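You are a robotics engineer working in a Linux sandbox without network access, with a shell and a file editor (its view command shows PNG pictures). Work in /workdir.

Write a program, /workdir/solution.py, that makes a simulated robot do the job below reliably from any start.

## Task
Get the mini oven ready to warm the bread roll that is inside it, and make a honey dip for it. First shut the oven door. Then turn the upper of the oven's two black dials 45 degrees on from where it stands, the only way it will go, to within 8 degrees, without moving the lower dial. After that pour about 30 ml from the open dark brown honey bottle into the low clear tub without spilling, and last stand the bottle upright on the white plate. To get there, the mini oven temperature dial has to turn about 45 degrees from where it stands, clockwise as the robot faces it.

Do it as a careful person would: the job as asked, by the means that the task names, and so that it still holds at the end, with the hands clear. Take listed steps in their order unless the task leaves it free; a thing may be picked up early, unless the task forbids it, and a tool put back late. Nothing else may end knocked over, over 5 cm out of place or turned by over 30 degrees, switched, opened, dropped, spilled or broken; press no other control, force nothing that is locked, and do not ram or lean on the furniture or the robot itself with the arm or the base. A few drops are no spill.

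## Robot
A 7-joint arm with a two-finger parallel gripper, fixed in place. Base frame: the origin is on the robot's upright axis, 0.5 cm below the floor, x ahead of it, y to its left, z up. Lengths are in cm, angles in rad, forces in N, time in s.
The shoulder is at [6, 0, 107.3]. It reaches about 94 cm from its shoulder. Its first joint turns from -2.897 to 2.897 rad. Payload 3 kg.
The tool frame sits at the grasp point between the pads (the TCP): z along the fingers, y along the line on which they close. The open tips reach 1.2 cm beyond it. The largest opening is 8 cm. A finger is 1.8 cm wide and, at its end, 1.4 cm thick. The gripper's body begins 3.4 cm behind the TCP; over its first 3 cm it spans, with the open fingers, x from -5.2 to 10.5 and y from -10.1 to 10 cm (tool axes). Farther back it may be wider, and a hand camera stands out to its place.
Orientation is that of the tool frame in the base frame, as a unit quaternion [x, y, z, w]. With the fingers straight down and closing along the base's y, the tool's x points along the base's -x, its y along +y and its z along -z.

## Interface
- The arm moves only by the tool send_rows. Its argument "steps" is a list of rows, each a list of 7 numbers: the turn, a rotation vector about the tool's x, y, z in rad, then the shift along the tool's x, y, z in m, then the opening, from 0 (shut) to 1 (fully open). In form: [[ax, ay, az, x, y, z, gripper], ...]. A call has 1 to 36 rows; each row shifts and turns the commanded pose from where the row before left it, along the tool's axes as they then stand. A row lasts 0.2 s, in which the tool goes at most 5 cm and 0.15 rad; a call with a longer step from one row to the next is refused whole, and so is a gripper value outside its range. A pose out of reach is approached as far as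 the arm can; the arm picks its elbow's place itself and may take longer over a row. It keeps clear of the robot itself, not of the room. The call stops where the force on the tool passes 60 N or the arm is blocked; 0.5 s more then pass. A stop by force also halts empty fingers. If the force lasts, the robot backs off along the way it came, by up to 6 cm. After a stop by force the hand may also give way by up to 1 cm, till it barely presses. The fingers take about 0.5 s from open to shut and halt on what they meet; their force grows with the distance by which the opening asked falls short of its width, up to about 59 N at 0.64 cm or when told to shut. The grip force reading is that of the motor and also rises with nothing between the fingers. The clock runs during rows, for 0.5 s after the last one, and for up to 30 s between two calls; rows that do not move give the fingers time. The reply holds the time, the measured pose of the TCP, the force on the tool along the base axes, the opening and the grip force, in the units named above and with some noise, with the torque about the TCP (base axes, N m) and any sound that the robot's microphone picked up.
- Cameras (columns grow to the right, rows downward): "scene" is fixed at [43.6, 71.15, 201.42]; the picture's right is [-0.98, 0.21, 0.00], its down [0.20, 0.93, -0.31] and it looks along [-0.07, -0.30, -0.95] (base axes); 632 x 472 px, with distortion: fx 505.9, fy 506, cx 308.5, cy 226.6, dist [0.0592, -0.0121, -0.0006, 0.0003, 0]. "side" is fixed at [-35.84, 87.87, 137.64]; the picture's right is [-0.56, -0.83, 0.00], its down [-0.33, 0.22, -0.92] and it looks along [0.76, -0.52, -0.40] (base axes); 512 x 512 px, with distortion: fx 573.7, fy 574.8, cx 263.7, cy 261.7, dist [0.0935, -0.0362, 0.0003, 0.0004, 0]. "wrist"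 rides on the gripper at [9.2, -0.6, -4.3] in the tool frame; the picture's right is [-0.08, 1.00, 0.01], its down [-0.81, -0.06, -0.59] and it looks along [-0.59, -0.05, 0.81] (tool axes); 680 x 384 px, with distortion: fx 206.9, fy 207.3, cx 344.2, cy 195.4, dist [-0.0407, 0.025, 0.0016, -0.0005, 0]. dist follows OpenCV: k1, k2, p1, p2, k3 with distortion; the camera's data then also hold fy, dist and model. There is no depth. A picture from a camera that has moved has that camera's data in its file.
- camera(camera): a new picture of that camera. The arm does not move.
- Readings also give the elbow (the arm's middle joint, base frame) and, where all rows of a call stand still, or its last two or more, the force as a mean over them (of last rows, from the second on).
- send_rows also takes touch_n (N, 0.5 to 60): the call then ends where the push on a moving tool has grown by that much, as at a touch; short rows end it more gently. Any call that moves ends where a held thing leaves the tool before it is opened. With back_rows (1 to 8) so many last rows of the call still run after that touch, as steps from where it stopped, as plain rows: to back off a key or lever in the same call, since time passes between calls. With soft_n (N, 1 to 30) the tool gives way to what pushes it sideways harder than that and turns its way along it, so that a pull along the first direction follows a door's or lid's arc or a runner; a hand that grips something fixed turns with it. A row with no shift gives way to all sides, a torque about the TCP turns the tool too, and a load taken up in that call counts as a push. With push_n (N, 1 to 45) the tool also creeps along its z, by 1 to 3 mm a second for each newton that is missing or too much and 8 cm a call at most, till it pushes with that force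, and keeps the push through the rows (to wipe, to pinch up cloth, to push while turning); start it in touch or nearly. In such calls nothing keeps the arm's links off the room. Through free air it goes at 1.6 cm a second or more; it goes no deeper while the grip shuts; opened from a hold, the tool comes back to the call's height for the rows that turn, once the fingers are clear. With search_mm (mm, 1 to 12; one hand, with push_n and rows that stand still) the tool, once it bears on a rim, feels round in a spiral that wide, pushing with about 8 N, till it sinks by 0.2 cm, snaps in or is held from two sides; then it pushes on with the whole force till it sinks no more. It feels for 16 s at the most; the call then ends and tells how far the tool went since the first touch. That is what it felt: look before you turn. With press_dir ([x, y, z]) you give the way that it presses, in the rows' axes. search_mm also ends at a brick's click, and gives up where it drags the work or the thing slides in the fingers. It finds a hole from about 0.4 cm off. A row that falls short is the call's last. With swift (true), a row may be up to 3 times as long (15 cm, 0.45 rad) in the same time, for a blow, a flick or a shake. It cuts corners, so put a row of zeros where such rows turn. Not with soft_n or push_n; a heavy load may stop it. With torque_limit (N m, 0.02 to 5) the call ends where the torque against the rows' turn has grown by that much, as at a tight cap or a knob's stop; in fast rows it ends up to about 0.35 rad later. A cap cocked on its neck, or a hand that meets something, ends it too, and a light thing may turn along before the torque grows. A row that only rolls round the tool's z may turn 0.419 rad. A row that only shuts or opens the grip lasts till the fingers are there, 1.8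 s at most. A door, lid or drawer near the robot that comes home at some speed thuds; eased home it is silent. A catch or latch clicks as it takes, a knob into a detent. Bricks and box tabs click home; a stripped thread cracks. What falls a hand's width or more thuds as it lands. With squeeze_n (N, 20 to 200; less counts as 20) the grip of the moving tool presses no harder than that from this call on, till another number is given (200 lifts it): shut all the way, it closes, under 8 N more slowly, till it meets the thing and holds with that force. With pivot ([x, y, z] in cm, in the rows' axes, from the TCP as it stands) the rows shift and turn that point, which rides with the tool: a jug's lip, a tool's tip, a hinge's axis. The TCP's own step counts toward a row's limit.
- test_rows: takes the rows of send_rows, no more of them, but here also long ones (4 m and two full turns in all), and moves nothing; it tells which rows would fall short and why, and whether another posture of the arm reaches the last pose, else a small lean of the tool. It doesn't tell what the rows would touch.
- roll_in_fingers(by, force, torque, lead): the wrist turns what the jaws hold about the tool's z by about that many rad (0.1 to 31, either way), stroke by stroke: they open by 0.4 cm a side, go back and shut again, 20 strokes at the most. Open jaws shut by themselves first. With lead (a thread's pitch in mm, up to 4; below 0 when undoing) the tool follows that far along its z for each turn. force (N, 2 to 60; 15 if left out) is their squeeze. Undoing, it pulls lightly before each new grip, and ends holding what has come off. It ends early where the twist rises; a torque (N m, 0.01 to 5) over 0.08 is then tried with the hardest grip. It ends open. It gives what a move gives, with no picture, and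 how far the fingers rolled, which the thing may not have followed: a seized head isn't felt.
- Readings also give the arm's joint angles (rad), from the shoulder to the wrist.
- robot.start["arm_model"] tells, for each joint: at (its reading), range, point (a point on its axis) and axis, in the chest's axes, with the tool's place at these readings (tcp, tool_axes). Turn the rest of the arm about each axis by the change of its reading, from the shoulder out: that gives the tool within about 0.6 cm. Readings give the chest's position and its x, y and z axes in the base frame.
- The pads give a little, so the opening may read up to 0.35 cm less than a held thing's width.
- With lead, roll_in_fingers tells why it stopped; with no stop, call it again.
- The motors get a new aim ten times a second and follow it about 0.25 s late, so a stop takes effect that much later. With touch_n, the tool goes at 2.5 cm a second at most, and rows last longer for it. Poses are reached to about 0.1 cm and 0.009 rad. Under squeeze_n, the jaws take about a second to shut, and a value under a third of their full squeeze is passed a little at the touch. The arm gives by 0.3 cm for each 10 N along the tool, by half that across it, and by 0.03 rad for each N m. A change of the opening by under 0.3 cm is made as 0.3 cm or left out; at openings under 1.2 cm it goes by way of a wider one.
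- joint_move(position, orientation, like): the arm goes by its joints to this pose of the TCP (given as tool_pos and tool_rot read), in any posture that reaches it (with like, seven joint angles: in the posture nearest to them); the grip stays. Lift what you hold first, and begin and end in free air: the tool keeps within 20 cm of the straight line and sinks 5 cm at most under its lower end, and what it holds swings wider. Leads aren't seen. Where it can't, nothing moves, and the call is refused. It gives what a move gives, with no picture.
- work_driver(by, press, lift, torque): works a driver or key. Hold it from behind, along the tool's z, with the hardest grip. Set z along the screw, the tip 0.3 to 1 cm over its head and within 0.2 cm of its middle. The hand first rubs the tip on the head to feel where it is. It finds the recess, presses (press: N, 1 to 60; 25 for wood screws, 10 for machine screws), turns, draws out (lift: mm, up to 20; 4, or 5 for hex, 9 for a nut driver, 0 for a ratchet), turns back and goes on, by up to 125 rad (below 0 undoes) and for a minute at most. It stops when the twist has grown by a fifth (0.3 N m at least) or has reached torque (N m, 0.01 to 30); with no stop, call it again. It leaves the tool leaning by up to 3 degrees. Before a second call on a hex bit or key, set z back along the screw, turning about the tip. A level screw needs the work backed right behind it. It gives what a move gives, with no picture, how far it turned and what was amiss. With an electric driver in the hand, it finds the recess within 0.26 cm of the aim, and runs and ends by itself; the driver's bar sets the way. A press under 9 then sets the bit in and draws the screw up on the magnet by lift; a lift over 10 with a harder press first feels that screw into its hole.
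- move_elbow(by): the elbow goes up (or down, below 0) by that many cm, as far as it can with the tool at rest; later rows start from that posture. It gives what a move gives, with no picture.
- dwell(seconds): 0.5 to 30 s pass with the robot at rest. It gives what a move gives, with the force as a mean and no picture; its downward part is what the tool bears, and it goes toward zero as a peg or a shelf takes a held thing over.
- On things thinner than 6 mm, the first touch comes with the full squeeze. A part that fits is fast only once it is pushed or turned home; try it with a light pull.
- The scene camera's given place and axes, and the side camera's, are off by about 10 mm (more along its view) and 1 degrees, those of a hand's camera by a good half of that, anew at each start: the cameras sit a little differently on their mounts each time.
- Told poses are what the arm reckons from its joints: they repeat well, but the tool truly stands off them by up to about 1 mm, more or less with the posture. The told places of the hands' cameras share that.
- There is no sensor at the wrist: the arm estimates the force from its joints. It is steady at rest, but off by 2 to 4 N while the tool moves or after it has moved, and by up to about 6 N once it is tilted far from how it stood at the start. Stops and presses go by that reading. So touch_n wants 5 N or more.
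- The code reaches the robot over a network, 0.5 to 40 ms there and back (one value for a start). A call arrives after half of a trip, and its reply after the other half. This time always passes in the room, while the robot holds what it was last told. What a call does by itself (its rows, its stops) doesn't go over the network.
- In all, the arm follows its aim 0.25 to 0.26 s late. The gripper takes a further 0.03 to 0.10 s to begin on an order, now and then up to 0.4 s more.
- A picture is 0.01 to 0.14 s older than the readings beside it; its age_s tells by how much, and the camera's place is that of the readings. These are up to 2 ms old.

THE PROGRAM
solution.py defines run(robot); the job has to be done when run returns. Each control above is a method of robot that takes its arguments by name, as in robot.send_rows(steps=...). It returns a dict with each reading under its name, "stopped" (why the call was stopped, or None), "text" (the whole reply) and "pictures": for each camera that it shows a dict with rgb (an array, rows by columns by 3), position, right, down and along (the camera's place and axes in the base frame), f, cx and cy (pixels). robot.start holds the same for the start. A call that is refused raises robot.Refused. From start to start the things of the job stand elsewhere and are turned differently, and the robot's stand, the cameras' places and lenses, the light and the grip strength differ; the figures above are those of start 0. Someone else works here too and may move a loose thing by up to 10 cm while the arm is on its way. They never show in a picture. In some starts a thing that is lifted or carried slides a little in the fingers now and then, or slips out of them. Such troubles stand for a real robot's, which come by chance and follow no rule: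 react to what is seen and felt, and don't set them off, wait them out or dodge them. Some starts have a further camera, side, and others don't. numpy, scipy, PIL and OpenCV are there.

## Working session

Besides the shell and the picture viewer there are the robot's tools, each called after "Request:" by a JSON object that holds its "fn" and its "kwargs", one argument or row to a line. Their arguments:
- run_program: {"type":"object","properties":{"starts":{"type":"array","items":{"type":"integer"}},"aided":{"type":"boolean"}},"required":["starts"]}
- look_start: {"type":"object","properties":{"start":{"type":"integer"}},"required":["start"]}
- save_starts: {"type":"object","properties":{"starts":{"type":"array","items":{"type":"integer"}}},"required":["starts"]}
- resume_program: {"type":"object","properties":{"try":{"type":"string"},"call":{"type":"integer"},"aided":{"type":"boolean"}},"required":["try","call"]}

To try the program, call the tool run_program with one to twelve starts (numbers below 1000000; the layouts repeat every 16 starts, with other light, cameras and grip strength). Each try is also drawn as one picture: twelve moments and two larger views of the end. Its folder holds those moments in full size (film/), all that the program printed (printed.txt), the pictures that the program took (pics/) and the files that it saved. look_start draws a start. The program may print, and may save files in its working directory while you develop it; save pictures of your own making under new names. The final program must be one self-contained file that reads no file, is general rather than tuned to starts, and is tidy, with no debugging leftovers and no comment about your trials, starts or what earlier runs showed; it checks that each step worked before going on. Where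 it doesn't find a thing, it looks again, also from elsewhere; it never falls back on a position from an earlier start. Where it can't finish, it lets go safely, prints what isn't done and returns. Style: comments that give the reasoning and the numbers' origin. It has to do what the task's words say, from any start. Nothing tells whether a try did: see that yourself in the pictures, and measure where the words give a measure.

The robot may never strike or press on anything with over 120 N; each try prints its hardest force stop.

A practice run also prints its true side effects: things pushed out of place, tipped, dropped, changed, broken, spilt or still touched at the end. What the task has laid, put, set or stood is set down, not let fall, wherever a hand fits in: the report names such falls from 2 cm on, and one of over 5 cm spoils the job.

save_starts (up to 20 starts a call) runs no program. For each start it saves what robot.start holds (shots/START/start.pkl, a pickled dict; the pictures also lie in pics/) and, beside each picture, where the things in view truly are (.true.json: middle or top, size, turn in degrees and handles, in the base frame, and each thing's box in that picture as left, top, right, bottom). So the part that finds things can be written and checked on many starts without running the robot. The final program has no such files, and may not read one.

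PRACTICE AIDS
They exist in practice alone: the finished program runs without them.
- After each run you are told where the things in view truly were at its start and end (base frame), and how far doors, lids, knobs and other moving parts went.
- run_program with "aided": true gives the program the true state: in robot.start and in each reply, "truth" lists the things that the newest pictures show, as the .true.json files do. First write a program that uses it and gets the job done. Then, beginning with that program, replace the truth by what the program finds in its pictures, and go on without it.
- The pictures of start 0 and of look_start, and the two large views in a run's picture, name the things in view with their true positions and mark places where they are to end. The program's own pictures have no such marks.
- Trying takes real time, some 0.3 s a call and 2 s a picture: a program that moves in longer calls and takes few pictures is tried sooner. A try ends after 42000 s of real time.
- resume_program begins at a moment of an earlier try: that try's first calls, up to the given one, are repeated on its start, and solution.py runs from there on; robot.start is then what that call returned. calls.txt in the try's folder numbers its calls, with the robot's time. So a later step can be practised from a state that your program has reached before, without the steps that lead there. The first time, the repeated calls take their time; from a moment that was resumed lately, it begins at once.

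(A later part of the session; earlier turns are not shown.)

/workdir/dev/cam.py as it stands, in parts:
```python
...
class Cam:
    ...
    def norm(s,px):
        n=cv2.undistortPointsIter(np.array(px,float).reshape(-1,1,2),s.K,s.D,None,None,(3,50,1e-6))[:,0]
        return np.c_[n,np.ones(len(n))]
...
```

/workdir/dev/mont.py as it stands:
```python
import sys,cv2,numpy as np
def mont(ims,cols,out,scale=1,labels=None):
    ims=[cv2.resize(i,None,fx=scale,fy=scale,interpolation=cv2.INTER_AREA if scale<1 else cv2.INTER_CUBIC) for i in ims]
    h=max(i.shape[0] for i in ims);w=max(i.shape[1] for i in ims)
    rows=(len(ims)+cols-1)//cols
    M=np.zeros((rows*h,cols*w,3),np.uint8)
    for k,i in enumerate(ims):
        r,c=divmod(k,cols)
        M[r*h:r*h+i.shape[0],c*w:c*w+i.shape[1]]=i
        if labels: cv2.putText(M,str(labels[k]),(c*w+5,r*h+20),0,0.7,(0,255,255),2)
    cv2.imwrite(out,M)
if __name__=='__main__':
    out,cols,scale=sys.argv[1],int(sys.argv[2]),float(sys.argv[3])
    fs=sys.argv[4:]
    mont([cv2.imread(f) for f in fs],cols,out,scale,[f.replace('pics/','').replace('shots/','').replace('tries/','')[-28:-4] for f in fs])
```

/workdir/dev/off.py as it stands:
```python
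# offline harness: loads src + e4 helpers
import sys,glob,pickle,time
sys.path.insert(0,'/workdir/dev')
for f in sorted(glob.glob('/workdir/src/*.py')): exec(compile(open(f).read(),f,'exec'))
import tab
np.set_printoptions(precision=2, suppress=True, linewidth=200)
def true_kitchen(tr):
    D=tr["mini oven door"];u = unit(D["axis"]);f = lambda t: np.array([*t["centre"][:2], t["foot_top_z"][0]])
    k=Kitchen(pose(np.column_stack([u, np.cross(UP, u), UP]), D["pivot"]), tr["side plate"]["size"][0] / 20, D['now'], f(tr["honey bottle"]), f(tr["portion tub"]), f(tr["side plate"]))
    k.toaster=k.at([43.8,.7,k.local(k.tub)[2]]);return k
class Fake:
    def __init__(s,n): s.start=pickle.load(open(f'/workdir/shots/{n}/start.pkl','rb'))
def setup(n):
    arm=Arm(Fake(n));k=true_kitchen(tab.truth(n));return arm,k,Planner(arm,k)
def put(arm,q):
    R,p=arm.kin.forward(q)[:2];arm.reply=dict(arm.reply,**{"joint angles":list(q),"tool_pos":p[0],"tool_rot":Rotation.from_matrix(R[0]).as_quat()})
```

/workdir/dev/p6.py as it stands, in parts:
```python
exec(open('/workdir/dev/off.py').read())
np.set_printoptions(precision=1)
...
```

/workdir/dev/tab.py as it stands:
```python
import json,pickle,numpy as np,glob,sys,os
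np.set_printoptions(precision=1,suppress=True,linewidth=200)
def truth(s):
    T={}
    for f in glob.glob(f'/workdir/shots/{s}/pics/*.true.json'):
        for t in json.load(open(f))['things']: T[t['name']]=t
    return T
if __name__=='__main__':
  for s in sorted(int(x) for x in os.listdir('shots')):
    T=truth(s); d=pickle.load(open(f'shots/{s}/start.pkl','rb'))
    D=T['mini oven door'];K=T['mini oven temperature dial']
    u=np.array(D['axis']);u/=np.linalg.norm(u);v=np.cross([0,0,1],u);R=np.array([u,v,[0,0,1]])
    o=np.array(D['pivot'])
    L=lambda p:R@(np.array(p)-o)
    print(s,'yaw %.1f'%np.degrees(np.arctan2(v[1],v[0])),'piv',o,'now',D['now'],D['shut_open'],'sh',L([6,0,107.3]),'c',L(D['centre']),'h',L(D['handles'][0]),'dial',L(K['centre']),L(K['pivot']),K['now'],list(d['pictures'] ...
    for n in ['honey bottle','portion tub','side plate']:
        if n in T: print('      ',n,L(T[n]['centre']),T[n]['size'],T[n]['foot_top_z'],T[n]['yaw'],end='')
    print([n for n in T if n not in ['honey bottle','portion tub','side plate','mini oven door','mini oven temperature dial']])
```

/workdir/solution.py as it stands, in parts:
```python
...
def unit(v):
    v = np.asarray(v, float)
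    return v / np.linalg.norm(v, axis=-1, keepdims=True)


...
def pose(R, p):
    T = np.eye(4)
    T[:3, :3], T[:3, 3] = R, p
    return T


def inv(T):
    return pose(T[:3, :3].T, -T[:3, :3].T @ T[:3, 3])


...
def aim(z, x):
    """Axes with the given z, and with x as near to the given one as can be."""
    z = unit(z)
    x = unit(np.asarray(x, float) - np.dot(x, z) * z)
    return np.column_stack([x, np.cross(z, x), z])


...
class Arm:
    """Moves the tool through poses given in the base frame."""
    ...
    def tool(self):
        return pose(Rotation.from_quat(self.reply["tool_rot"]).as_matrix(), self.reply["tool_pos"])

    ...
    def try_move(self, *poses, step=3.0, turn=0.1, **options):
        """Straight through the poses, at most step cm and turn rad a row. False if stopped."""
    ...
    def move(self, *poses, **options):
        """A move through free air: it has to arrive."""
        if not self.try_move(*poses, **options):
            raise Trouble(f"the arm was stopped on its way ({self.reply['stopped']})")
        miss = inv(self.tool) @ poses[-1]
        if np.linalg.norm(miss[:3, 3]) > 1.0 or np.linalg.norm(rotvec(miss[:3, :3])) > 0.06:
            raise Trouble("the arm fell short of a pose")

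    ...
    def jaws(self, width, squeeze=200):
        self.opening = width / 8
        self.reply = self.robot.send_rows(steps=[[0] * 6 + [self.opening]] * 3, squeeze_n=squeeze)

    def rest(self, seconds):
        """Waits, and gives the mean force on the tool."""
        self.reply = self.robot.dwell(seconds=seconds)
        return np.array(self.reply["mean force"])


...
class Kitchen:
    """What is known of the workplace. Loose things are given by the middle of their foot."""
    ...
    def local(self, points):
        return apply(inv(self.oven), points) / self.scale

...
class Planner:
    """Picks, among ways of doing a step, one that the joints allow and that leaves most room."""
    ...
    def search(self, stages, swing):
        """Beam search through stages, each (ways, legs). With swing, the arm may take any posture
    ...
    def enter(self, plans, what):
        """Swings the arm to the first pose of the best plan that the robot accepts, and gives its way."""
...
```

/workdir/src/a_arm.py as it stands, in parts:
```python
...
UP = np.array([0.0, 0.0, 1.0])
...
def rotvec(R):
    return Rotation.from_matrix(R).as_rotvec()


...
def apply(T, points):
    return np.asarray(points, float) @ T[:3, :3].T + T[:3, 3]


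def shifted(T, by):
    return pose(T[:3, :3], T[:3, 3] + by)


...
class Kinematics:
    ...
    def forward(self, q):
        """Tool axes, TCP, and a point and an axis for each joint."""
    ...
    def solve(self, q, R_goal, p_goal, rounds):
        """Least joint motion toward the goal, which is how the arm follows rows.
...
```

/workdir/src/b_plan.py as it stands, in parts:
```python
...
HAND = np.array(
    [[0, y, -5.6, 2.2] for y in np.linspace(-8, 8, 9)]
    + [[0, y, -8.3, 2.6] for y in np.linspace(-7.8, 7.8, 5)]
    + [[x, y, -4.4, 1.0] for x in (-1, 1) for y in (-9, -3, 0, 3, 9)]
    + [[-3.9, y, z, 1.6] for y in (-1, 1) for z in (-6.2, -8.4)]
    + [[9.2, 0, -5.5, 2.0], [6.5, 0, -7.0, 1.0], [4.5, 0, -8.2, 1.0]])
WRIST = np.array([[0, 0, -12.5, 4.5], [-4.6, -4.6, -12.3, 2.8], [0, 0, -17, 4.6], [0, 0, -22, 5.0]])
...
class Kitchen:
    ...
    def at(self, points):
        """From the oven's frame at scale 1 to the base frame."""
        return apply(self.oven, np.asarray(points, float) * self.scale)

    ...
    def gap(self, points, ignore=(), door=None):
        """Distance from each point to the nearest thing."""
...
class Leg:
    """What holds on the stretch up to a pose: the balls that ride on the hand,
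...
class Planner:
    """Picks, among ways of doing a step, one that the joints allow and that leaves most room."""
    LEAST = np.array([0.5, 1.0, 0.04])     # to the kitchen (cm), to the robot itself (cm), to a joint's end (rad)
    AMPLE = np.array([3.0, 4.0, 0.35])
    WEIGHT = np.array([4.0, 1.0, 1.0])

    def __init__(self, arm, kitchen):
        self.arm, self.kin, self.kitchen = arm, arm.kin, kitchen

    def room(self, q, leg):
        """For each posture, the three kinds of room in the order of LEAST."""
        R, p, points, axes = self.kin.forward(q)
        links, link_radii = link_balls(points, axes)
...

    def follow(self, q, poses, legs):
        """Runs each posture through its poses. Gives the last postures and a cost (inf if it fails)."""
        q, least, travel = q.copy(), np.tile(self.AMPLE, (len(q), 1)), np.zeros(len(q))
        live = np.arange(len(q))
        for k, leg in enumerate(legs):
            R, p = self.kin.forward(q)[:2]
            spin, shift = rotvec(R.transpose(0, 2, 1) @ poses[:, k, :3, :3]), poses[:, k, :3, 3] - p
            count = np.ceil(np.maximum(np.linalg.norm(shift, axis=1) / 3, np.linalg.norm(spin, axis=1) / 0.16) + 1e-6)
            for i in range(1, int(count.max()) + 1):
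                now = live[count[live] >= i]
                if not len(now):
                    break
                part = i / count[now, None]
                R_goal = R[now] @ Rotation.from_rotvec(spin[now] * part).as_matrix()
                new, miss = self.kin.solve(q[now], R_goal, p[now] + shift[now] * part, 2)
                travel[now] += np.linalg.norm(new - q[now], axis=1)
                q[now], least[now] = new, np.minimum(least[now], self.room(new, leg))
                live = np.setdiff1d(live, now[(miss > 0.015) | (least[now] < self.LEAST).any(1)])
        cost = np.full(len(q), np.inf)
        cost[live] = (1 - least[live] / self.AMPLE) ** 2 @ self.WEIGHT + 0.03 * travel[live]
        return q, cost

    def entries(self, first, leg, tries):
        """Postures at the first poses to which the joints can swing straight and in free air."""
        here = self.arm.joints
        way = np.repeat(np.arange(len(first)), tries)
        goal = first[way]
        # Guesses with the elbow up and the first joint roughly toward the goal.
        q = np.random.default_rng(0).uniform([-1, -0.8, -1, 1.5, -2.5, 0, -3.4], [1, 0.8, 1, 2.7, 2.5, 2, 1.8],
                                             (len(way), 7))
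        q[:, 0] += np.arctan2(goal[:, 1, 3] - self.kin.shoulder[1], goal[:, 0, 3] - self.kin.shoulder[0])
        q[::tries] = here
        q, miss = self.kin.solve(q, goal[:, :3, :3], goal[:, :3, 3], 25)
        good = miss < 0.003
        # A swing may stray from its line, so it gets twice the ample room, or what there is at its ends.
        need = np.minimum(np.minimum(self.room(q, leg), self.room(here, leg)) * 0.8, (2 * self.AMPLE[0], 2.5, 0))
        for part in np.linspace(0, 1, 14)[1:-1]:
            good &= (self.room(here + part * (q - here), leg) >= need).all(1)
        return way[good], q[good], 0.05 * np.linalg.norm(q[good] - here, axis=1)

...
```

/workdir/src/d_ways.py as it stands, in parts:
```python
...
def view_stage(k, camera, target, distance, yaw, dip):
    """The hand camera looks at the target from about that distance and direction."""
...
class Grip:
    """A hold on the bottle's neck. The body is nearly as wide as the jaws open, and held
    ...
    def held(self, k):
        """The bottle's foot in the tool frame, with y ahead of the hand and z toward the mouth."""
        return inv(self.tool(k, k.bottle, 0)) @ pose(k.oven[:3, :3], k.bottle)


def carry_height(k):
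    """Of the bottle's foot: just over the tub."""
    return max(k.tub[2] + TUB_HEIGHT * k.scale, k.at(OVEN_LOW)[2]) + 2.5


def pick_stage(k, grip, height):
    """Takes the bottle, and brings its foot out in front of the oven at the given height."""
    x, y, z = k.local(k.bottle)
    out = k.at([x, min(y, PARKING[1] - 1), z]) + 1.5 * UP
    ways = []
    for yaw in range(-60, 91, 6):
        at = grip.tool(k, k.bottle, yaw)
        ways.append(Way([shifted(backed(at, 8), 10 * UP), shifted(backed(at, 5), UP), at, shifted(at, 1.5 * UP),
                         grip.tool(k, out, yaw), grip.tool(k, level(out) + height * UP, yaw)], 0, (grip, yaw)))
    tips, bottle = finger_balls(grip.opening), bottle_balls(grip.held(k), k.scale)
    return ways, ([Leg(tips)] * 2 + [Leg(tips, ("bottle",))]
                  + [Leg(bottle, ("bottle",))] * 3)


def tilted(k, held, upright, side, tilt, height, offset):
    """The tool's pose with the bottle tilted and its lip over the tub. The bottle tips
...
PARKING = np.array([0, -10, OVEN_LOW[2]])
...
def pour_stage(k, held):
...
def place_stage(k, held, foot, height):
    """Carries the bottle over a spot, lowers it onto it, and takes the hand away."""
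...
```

```bash
cd /workdir && python - <<'E'
p='src/b_plan.py';s=open(p).read()
old=s[s.index("    def follow(self"):s.index("    def entries(self")]
new='''    def follow(self, q, poses, legs):
        """Runs each posture through its poses. Gives the last postures and a cost (inf if it fails)."""
        q, cost = q.copy(), np.zeros(len(q))
        for k, leg in enumerate(legs):
            R, p = self.kin.forward(q)[:2]
            spin, shift = rotvec(R.transpose(0, 2, 1) @ poses[:, k, :3, :3]), poses[:, k, :3, 3] - p
            count = np.ceil(np.maximum(np.linalg.norm(shift, axis=1) / 3, np.linalg.norm(spin, axis=1) / 0.16) + 1e-6)
            least = np.tile(self.AMPLE, (len(q), 1))
            for i in itertools.count(1):
                now = np.flatnonzero(np.isfinite(cost) & (count >= i))
                if not len(now):
                    break
                part = i / count[now, None]
                R_goal = R[now] @ Rotation.from_rotvec(spin[now] * part).as_matrix()
                new, miss = self.kin.solve(q[now], R_goal, p[now] + shift[now] * part, 2)
                least[now] = np.minimum(least[now], self.room(new, leg))
                failed = (miss > 0.015) | (least[now] < self.LEAST).any(1)
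                cost[now] += np.where(failed, np.inf, 0.03 * np.linalg.norm(new - q[now], axis=1))
                q[now] = new
            cost += (1 - least / self.AMPLE) ** 3 @ self.WEIGHT
        return q, cost

'''
s=s.replace(old,new).replace("WEIGHT = np.array([4.0, 1.0, 1.0])","WEIGHT = np.array([3.0, 1.0, 1.0])")
open(p,'w').write(s)
p='src/d_ways.py';s=open(p).read()
s=s.replace("at, shifted(at, 1.5 * UP),\n","at, shifted(at, UP - 0.7 * k.oven[:3, 1]),\n").replace('''[Leg(tips, ("bottle",))]
                  + [Leg(bottle, ("bottle",))] * 3)''','''[Leg(tips, ("bottle",))] * 2
                  + [Leg(bottle, ("bottle",))] * 2)''')
open(p,'w').write(s)
E
cat > dev/p7.py <<'E'
exec(open('/workdir/dev/off.py').read())
np.set_printoptions(precision=1)
def hand_gap(k,T,load,ign):
    b=np.vstack([WRIST,HAND,load]);return (k.gap(apply(T,b[:,:3]),ign)-b[:,3]).min()
for n in map(int,sys.argv[1:]):
    arm,k,P=setup(n);print(n);k.door=0;k.bottle=k.at(PARKING);g=Grip(10);held=g.held(k);h=carry_height(k)
    for name,(ways,legs) in dict(pour=pour_stage(k,held),place=place_stage(k,held,k.plate+.5*UP,h)).items():
        first=np.array([w.poses[0] for w in ways]);way=np.repeat(np.arange(len(ways)),40)
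        q=np.random.default_rng(0).uniform([-2,-1,-1.5,1,-2.8,-.5,-3.4],[2.5,1,1.5,2.9,2.8,3,2],(len(way),7))
        q,m=arm.kin.solve(q,first[way,:3,:3],first[way,:3,3],40);way,q=way[m<.003],q[m<.003]
        q2,c=P.follow(q,np.array([w.poses for w in ways])[way],legs)
        for i,w in enumerate(ways):
            hg=min(hand_gap(k,T,l.load,l.ignore) for T,l in zip(w.poses,legs))
            ok=(way==i)&np.isfinite(c)
            if name=='pour' and w.detail[2]!=15.5: continue
            if hg>.5: print('  ',name,w.detail,'%.1f'%hg,ok.sum(),*(('%.1f'%c[ok].min(),q[ok][c[ok].argmin()]) if ok.any() else ()))
E
python dev/p7.py 6 7 15
```

```text
6
   pour (-60, -1, 15.5, 1.0) 1.6 9 1.6 [-0.3  1.   1.6  2.4 -2.3  2.1 -1.1]
   pour (-45, -1, 15.5, 1.0) 1.6 11 1.2 [ 1.3 -0.  -0.3  2.4 -1.9  1.  -0.7]
   pour (-45, 1, 15.5, 1.0) 1.6 14 2.7 [ 1.   0.   0.1  2.3 -1.9  1.  -0.8]
   pour (-30, -1, 15.5, 1.0) 1.6 8 1.2 [ 1.8 -0.2 -0.9  2.5 -2.3  0.8 -0.7]
   pour (-30, 1, 15.5, 1.0) 1.6 0
   pour (-15, -1, 15.5, 1.0) 1.6 8 1.9 [-1.3  0.2  2.1  2.4 -2.7  0.7 -0.5]
   pour (-15, 1, 15.5, 1.0) 1.6 0
   pour (0, -1, 15.5, 1.0) 1.6 0
   pour (0, 1, 15.5, 1.0) 1.6 0
   pour (15, -1, 15.5, 1.0) 1.6 0
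   pour (15, 1, 15.5, 1.0) 1.6 0
   pour (30, -1, 15.5, 1.0) 1.6 0
   pour (30, 1, 15.5, 1.0) 1.6 0
   pour (45, -1, 15.5, 1.0) 1.6 10 1.5 [-1.3 -0.3  1.8  2.3  1.9  1.4  0.9]
   pour (45, 1, 15.5, 1.0) 1.6 0
   pour (60, 1, 15.5, 1.0) 1.6 0
   place -15 1.6 0
   place 0 1.7 11 0.3 [0.4 0.4 0.1 1.7 2.4 0.5 0.5]
   place 15 1.7 19 0.3 [ 0.7  0.4 -0.2  1.8  2.1  0.8  0.9]
   place 30 1.7 16 0.3 [0.3 0.5 0.1 1.7 1.7 1.  1. ]
7
   pour (-60, -1, 15.5, 1.0) 0.9 11 3.8 [ 0.5 -0.5  0.5  2.6 -1.   1.7 -0.9]
   pour (-45, -1, 15.5, 1.0) 0.9 14 3.3 [ 1.1 -0.6 -0.   2.8 -1.2  1.7 -0.9]
   pour (-45, 1, 15.5, 1.0) 0.9 0
   pour (-30, -1, 15.5, 1.0) 0.9 9 5.4 [ 1.4 -0.9 -0.3  2.9 -1.5  1.8 -1.1]
   pour (-30, 1, 15.5, 1.0) 0.9 0
   pour (-15, -1, 15.5, 1.0) 0.9 0
   pour (-15, 1, 15.5, 1.0) 0.9 0
   pour (0, -1, 15.5, 1.0) 0.9 0
   pour (0, 1, 15.5, 1.0) 0.9 0
   pour (15, -1, 15.5, 1.0) 0.9 0
   pour (15, 1, 15.5, 1.0) 0.9 0
   pour (30, -1, 15.5, 1.0) 0.9 0
   pour (30, 1, 15.5, 1.0) 0.9 0
   pour (45, -1, 15.5, 1.0) 0.9 0
   pour (45, 1, 15.5, 1.0) 0.9 0
   pour (60, -1, 15.5, 1.0) 0.7 0
   pour (60, 1, 15.5, 1.0) 0.9 0
   pour (75, 1, 15.5, 1.0) 0.6 0
   place -45 1.7 6 2.2 [ 0.1 -0.7 -0.1  2.8 -1.8  0.9 -1. ]
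   place -30 1.7 0
   place -15 1.7 0
   place 0 1.7 3 2.1 [-0.1 -0.7 -0.   2.7  2.7  0.3  0.4]
   place 15 1.7 3 0.4 [ 0.6 -0.9 -0.8  2.7  2.5  0.1  0. ]
   place 30 1.7 7 0.9 [ 0.3 -0.8 -0.6  2.8  1.6  0.5  0.9]
   place 45 1.3 12 0.8 [-0.7 -0.5  0.1  2.7  1.6  1.4  1. ]
15
   pour (-60, -1, 15.5, 1.0) 1.2 12 3.4 [ 0.3 -0.2  1.   2.4 -0.9  1.8 -0.8]
   pour (-45, -1, 15.5, 1.0) 1.4 12 1.5 [ 0.8 -0.3  0.5  2.6 -1.1  1.6 -0.8]
   pour (-45, 1, 15.5, 1.0) 1.4 9 2.6 [ 2.  -0.3 -0.7  2.5 -1.2  1.9 -0.7]
   pour (-30, -1, 15.5, 1.0) 1.4 12 1.5 [ 2.  -0.6 -0.6  2.8 -1.5  1.9 -0.8]
   pour (-30, 1, 15.5, 1.0) 1.4 1 3.5 [ 1.2 -0.4  0.1  2.7 -1.3  1.5 -0.8]
   pour (-15, -1, 15.5, 1.0) 1.4 7 4.0 [ 1.6 -0.7 -0.3  3.  -1.6  1.5 -0.9]
   pour (-15, 1, 15.5, 1.0) 1.4 0
   pour (0, -1, 15.5, 1.0) 1.4 0
   pour (0, 1, 15.5, 1.0) 1.4 0
   pour (15, -1, 15.5, 1.0) 1.4 0
   pour (15, 1, 15.5, 1.0) 1.4 0
   pour (30, -1, 15.5, 1.0) 0.6 0
   pour (30, 1, 15.5, 1.0) 1.4 0
   pour (45, 1, 15.5, 1.0) 0.8 0
   place -45 1.7 0
   place -30 1.7 0
   place -15 1.7 0
   place 0 1.7 0
   place 15 1.7 0
   place 30 1.7 0
   place 45 1.2 0
```

```bash
cd /workdir && cat > dev/e6.py <<'E'
import pickle, time
np.set_printoptions(precision=2, suppress=True, linewidth=200)
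def truth(reply): return {t["name"]: t for t in reply["truth"]}
def true_kitchen(tr):
    D=tr["mini oven door"];u = unit(D["axis"]);f = lambda t: np.array([*t["centre"][:2], t["foot_top_z"][0]])
    k=Kitchen(pose(np.column_stack([u, np.cross(UP, u), UP]), D["pivot"]), tr["side plate"]["size"][0] / 20, D['now'], f(tr["honey bottle"]), f(tr["portion tub"]), f(tr["side plate"]))
    k.toaster=k.at([43.8,.7,k.local(k.tub)[2]]);return k
def run(robot):
    arm=Arm(robot);k=true_kitchen(truth(robot.start));P=Planner(arm,k)
    g=Grip(10);held=g.held(k);h=carry_height(k)
    w=P.enter(P.search([pick_stage(k,g,h),pour_stage(k,held)],True),'bottle');pick=w
    arm.jaws(7);arm.move(w.poses[1]);robot.camera(camera='wrist')
    print(arm.try_move(w.poses[2],step=.5,touch_n=6),arm.rest(1));robot.camera(camera='wrist')
    arm.jaws(0,30);arm.jaws(0);print(arm.width,arm.rest(1));robot.camera(camera='wrist')
    arm.move(*w.poses[3:],step=1.5);print(arm.width,arm.rest(1));b=truth(robot.camera(camera='wrist'))['honey bottle'];print(b['tilt'],apply(inv(arm.tool@held),b['centre']))
    w=P.search([pour_stage(k,held)],False)[0][2];print(w.detail);yaw,side,height,offset=w.detail
    T=lambda a:tilted(k,held,w.poses[0][:3,:3],side,a,height,offset)
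    arm.move(*w.poses[:5],step=2);robot.camera(camera='wrist')
    log=[]
    for a in list(np.arange(82,90,.5))+list(range(90,103,2)):
        arm.move(T(a),turn=.1);f=[arm.reply['force'][2]]+[arm.rest(t)[2] for t in (.5,1,2,3)];print(a,np.array(f)-f[0])
        r=robot.camera(camera='wrist');s=robot.camera(camera='side');b=truth(r)['honey bottle']
        log.append((a,arm.tool,r['pictures']['wrist'],s['pictures']['side'],b['tilt']))
    print([l[-1] for l in log])
    arm.move(*w.poses[7:],step=2)
    arm.move(*pick.poses[:2:-1],step=2);arm.try_move(shifted(pick.poses[2],-UP),step=.2,touch_n=8);print(arm.tool[:3,3]-pick.poses[2][:3,3]);arm.jaws(7);arm.move(*pick.poses[1::-1])
    p=robot.start['pictures']['wrist'];cam=inv(Arm(robot).tool)@pose(aim(p['along'],p['right']),p['position'])
    for d,y,dip in ((20,-30,70),(20,-30,40),(22,-30,15)):
        try: P.enter(P.search([view_stage(k,cam,k.tub,d,y,dip)],True),'view')
        except Trouble as e: print(e);continue
        log.append((0,arm.tool,robot.camera(camera='wrist')['pictures']['wrist'],robot.camera(camera='side')['pictures']['side'],0))
    pickle.dump((k.__dict__,log),open('log.pkl','wb'))
E
cat src/*.py dev/e6.py > solution.py
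```

```text
(no output)
```

Request:
{"fn": "run_program", "kwargs": {
  "starts": [0],
  "aided": true
}}

```text
start 0: the program ran to its end; ended at 264 s after 191 calls; force stops 0; side effects: none; picture: runs/009_start0/film.png
truly, at the start (base frame, cm): mini oven door middle [15.4, 68.9, 88.3], turned to 88.0 degrees (shut 0.0, open 88.0); mini oven temperature dial middle [39.1, 60.8, 105.3], turned to 0.0 degrees (shut 0.0, open 270.0); honey bottle middle [38.0, 50.1, 94.7], turned 160.0 degrees; portion tub middle [48.5, 38.9, 92.7], turned -37.0 degrees; side plate middle [76.9, 29.2, 90.7], turned 52.0 degrees
truly, at the end (base frame, cm): mini oven door middle [15.4, 68.9, 88.3], turned to 88.0 degrees (shut 0.0, open 88.0); mini oven temperature dial middle [39.1, 60.8, 105.3], turned to 0.0 degrees (shut 0.0, open 270.0); honey bottle middle [38.4, 50.1, 94.7], turned 159.0 degrees; portion tub middle [48.5, 38.9, 92.7], turned -37.0 degrees; side plate middle [76.9, 29.2, 90.7], turned 52.0 degrees; mini oven timer dial middle [39.1, 60.8, 95.2], turned to -0.0 degrees (shut 0.0, open 270.0); toaster cancel button middle [57.6, 47.1, 93.6], slid to -0.0 (shut 0.0, open 0.2); toaster browning dial middle [61.6, 42.6, 93.6], turned to 100.0 degrees (shut 0.0, open 250.0)
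truly, parts that move: mini oven door turns from 0 (shut) to 88 (open) degrees: 88 at the start, 88 to 88 on the way, 88 at the end; mini oven temperature dial turns from 0 (shut) to 270 (open) degrees: 0 at the start, 0 to 0 on the way, 0 at the end; mini oven timer dial turns from 0 (shut) to 270 (open) degrees: -0 at the start, -0 to -0 on the way, -0 at the end; toaster cancel button slides from 0 (shut) to 2 (open) mm: -0 at the start, -0 to -0 on the way, -0 at the end; toaster browning dial turns from 0 (shut) to 250 (open) degrees: 100 at the start, 100 to 100 on the way, 100 at the end; toaster lever slides from 0 (shut) to 78 (open) mm: -0 at the start, -0 to -0 on the way, -0 at the end; left base unit door turns from 0 (shut) to 108 (open) degrees: 0 at the start, 0 to 0 on the way, 0 at the end
True [-2.4   0.13  1.26]
4.47 [-2.24  2.26  1.64]
4.47 [-3.46  1.26 -7.32]
0 [ 0.6  -0.03  9.11]
(30, -1, 15.5, 1.0)
82.0 [ 0.   -0.03 -0.06 -0.11 -0.12]
82.5 [0.   0.22 0.23 0.19 0.16]
83.0 [0.   0.65 0.72 0.72 0.73]
83.5 [0.   1.33 1.79 1.81 1.88]
84.0 [0.   0.09 0.1  0.12 0.13]
84.5 [0.   0.07 0.08 0.08 0.1 ]
85.0 [ 0.   -0.06 -0.08 -0.08 -0.12]
85.5 [0.   0.02 0.03 0.03 0.02]
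86.0 [ 0.   -0.16 -0.14 -0.15 -0.15]
86.5 [ 0.   -0.03 -0.03 -0.06 -0.04]
87.0 [ 0.   -0.05 -0.06 -0.06 -0.06]
87.5 [ 0.   -0.32 -0.22 -0.09 -0.07]
88.0 [0.   0.44 0.57 0.7  0.78]
88.5 [0.   0.05 0.1  0.13 0.11]
89.0 [0.   0.15 0.18 0.17 0.18]
89.5 [ 0.   -0.08 -0.05 -0.03 -0.03]
90 [ 0.   -0.02  0.07  0.09  0.12]
92 [0.   0.85 1.   1.18 1.25]
94 [0.   1.21 1.37 1.44 1.48]
96 [ 0.   -0.12  0.01  0.03  0.01]
98 [ 0.   -1.64 -1.52 -1.42 -1.42]
100 [0.   0.12 0.29 0.5  0.74]
102 [0.   0.17 0.25 0.35 0.36]
[82, 83, 83, 84, 84, 85, 85, 85, 86, 86, 87, 88, 88, 88, 89, 89, 90, 92, 94, 96, 98, 100, 102]
[-0.22 -0.14  0.03]
```

```bash
cd /workdir && python dev/mont.py viz/a.png 4 0.7 $(ls runs/009_start0/pics/*wrist.png | sed -n '2,6p;10,32p')
```

```text
(no output)
```

View /workdir/viz/a.png

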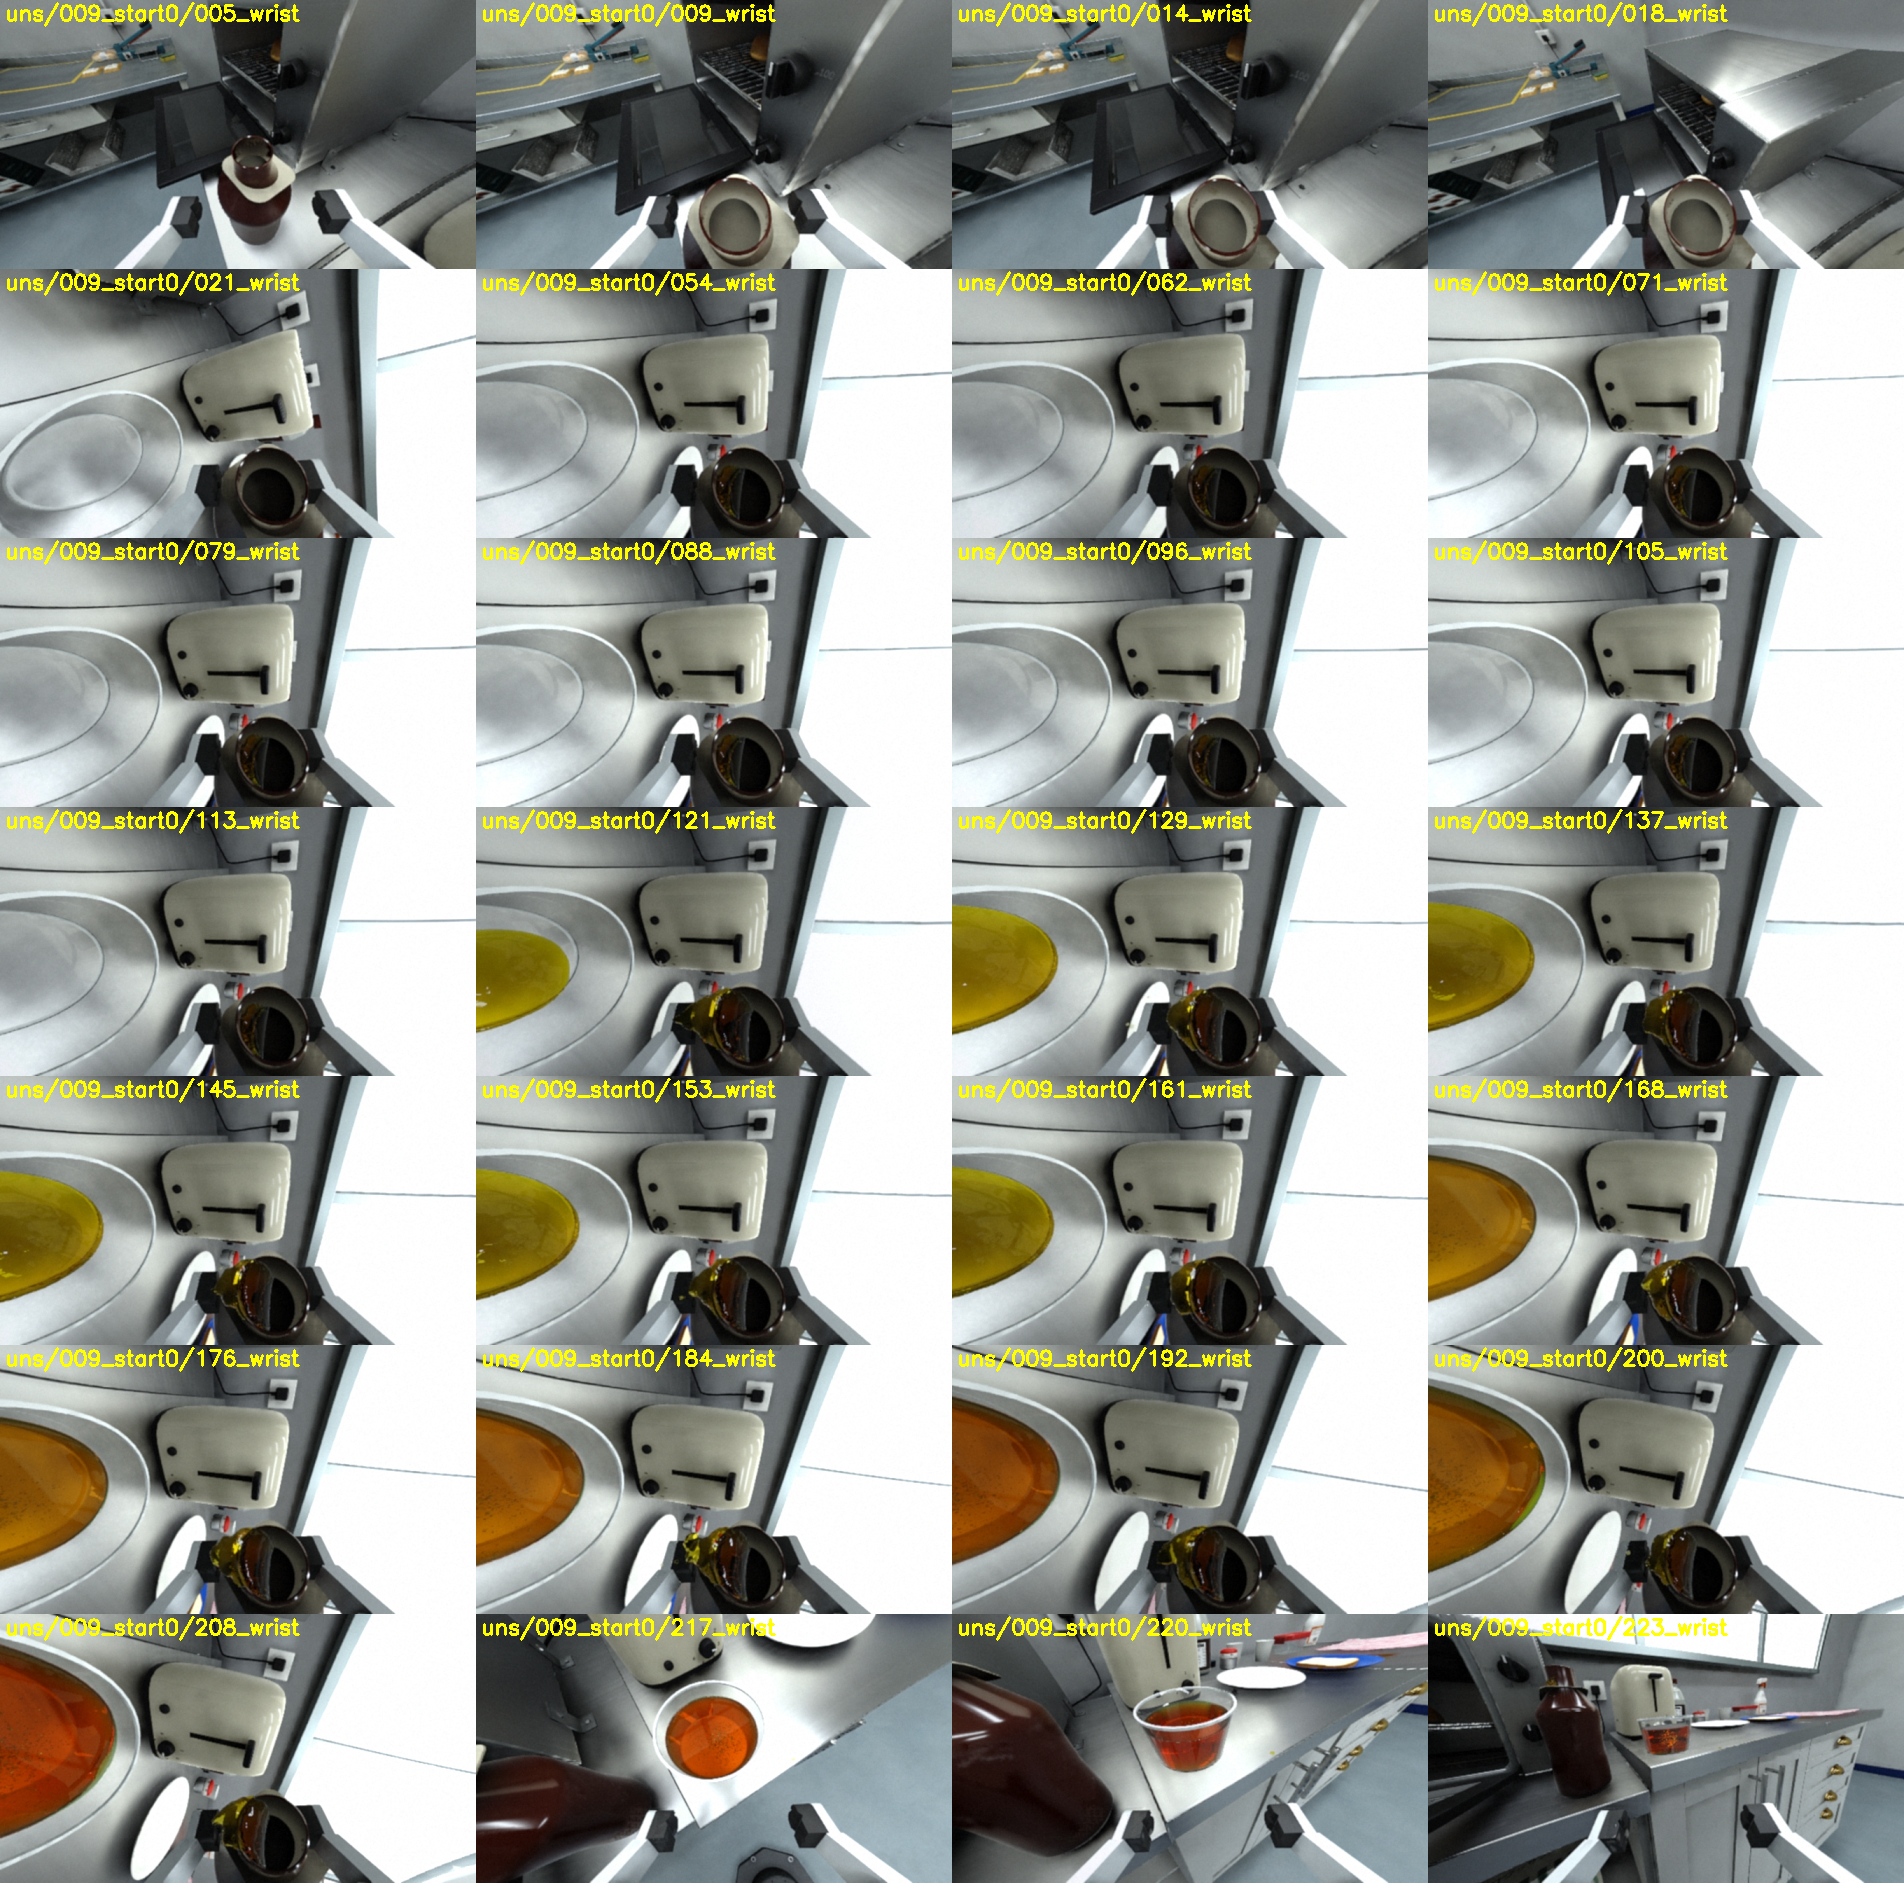

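```bash
cd /workdir
cat > dev/m5.py <<'E'
exec(open('/workdir/dev/off.py').read())
from mont import mont
kd,log=pickle.load(open('runs/009_start0/log.pkl','rb'));k=Kitchen(**kd)
def proj(p,X):
    T=pose(aim(p['along'],p['right']),p['position']);K=np.array([[p['f'],0,p['cx']],[0,p['fy'],p['cy']],[0,0,1]])
    return cv2.projectPoints(apply(inv(T),np.atleast_2d(X)),np.zeros(3),np.zeros(3),K,np.array(p['dist'],float))[0][:,0]
ims=[];lab=[]
for a,T,w,s,t in log[10:]:
    p=s if a else w
    x,y=proj(p,k.tub+3*UP)[0].astype(int);r=45 if a else 100
    ims.append(cv2.resize(p['rgb'][max(y-r,0):y+r,x-r:x+r,::-1],(400,400),interpolation=cv2.INTER_CUBIC));lab.append(a)
mont(ims,4,'viz/a.png',1,lab)
E
python dev/m5.py
```

```text
(no output)
```

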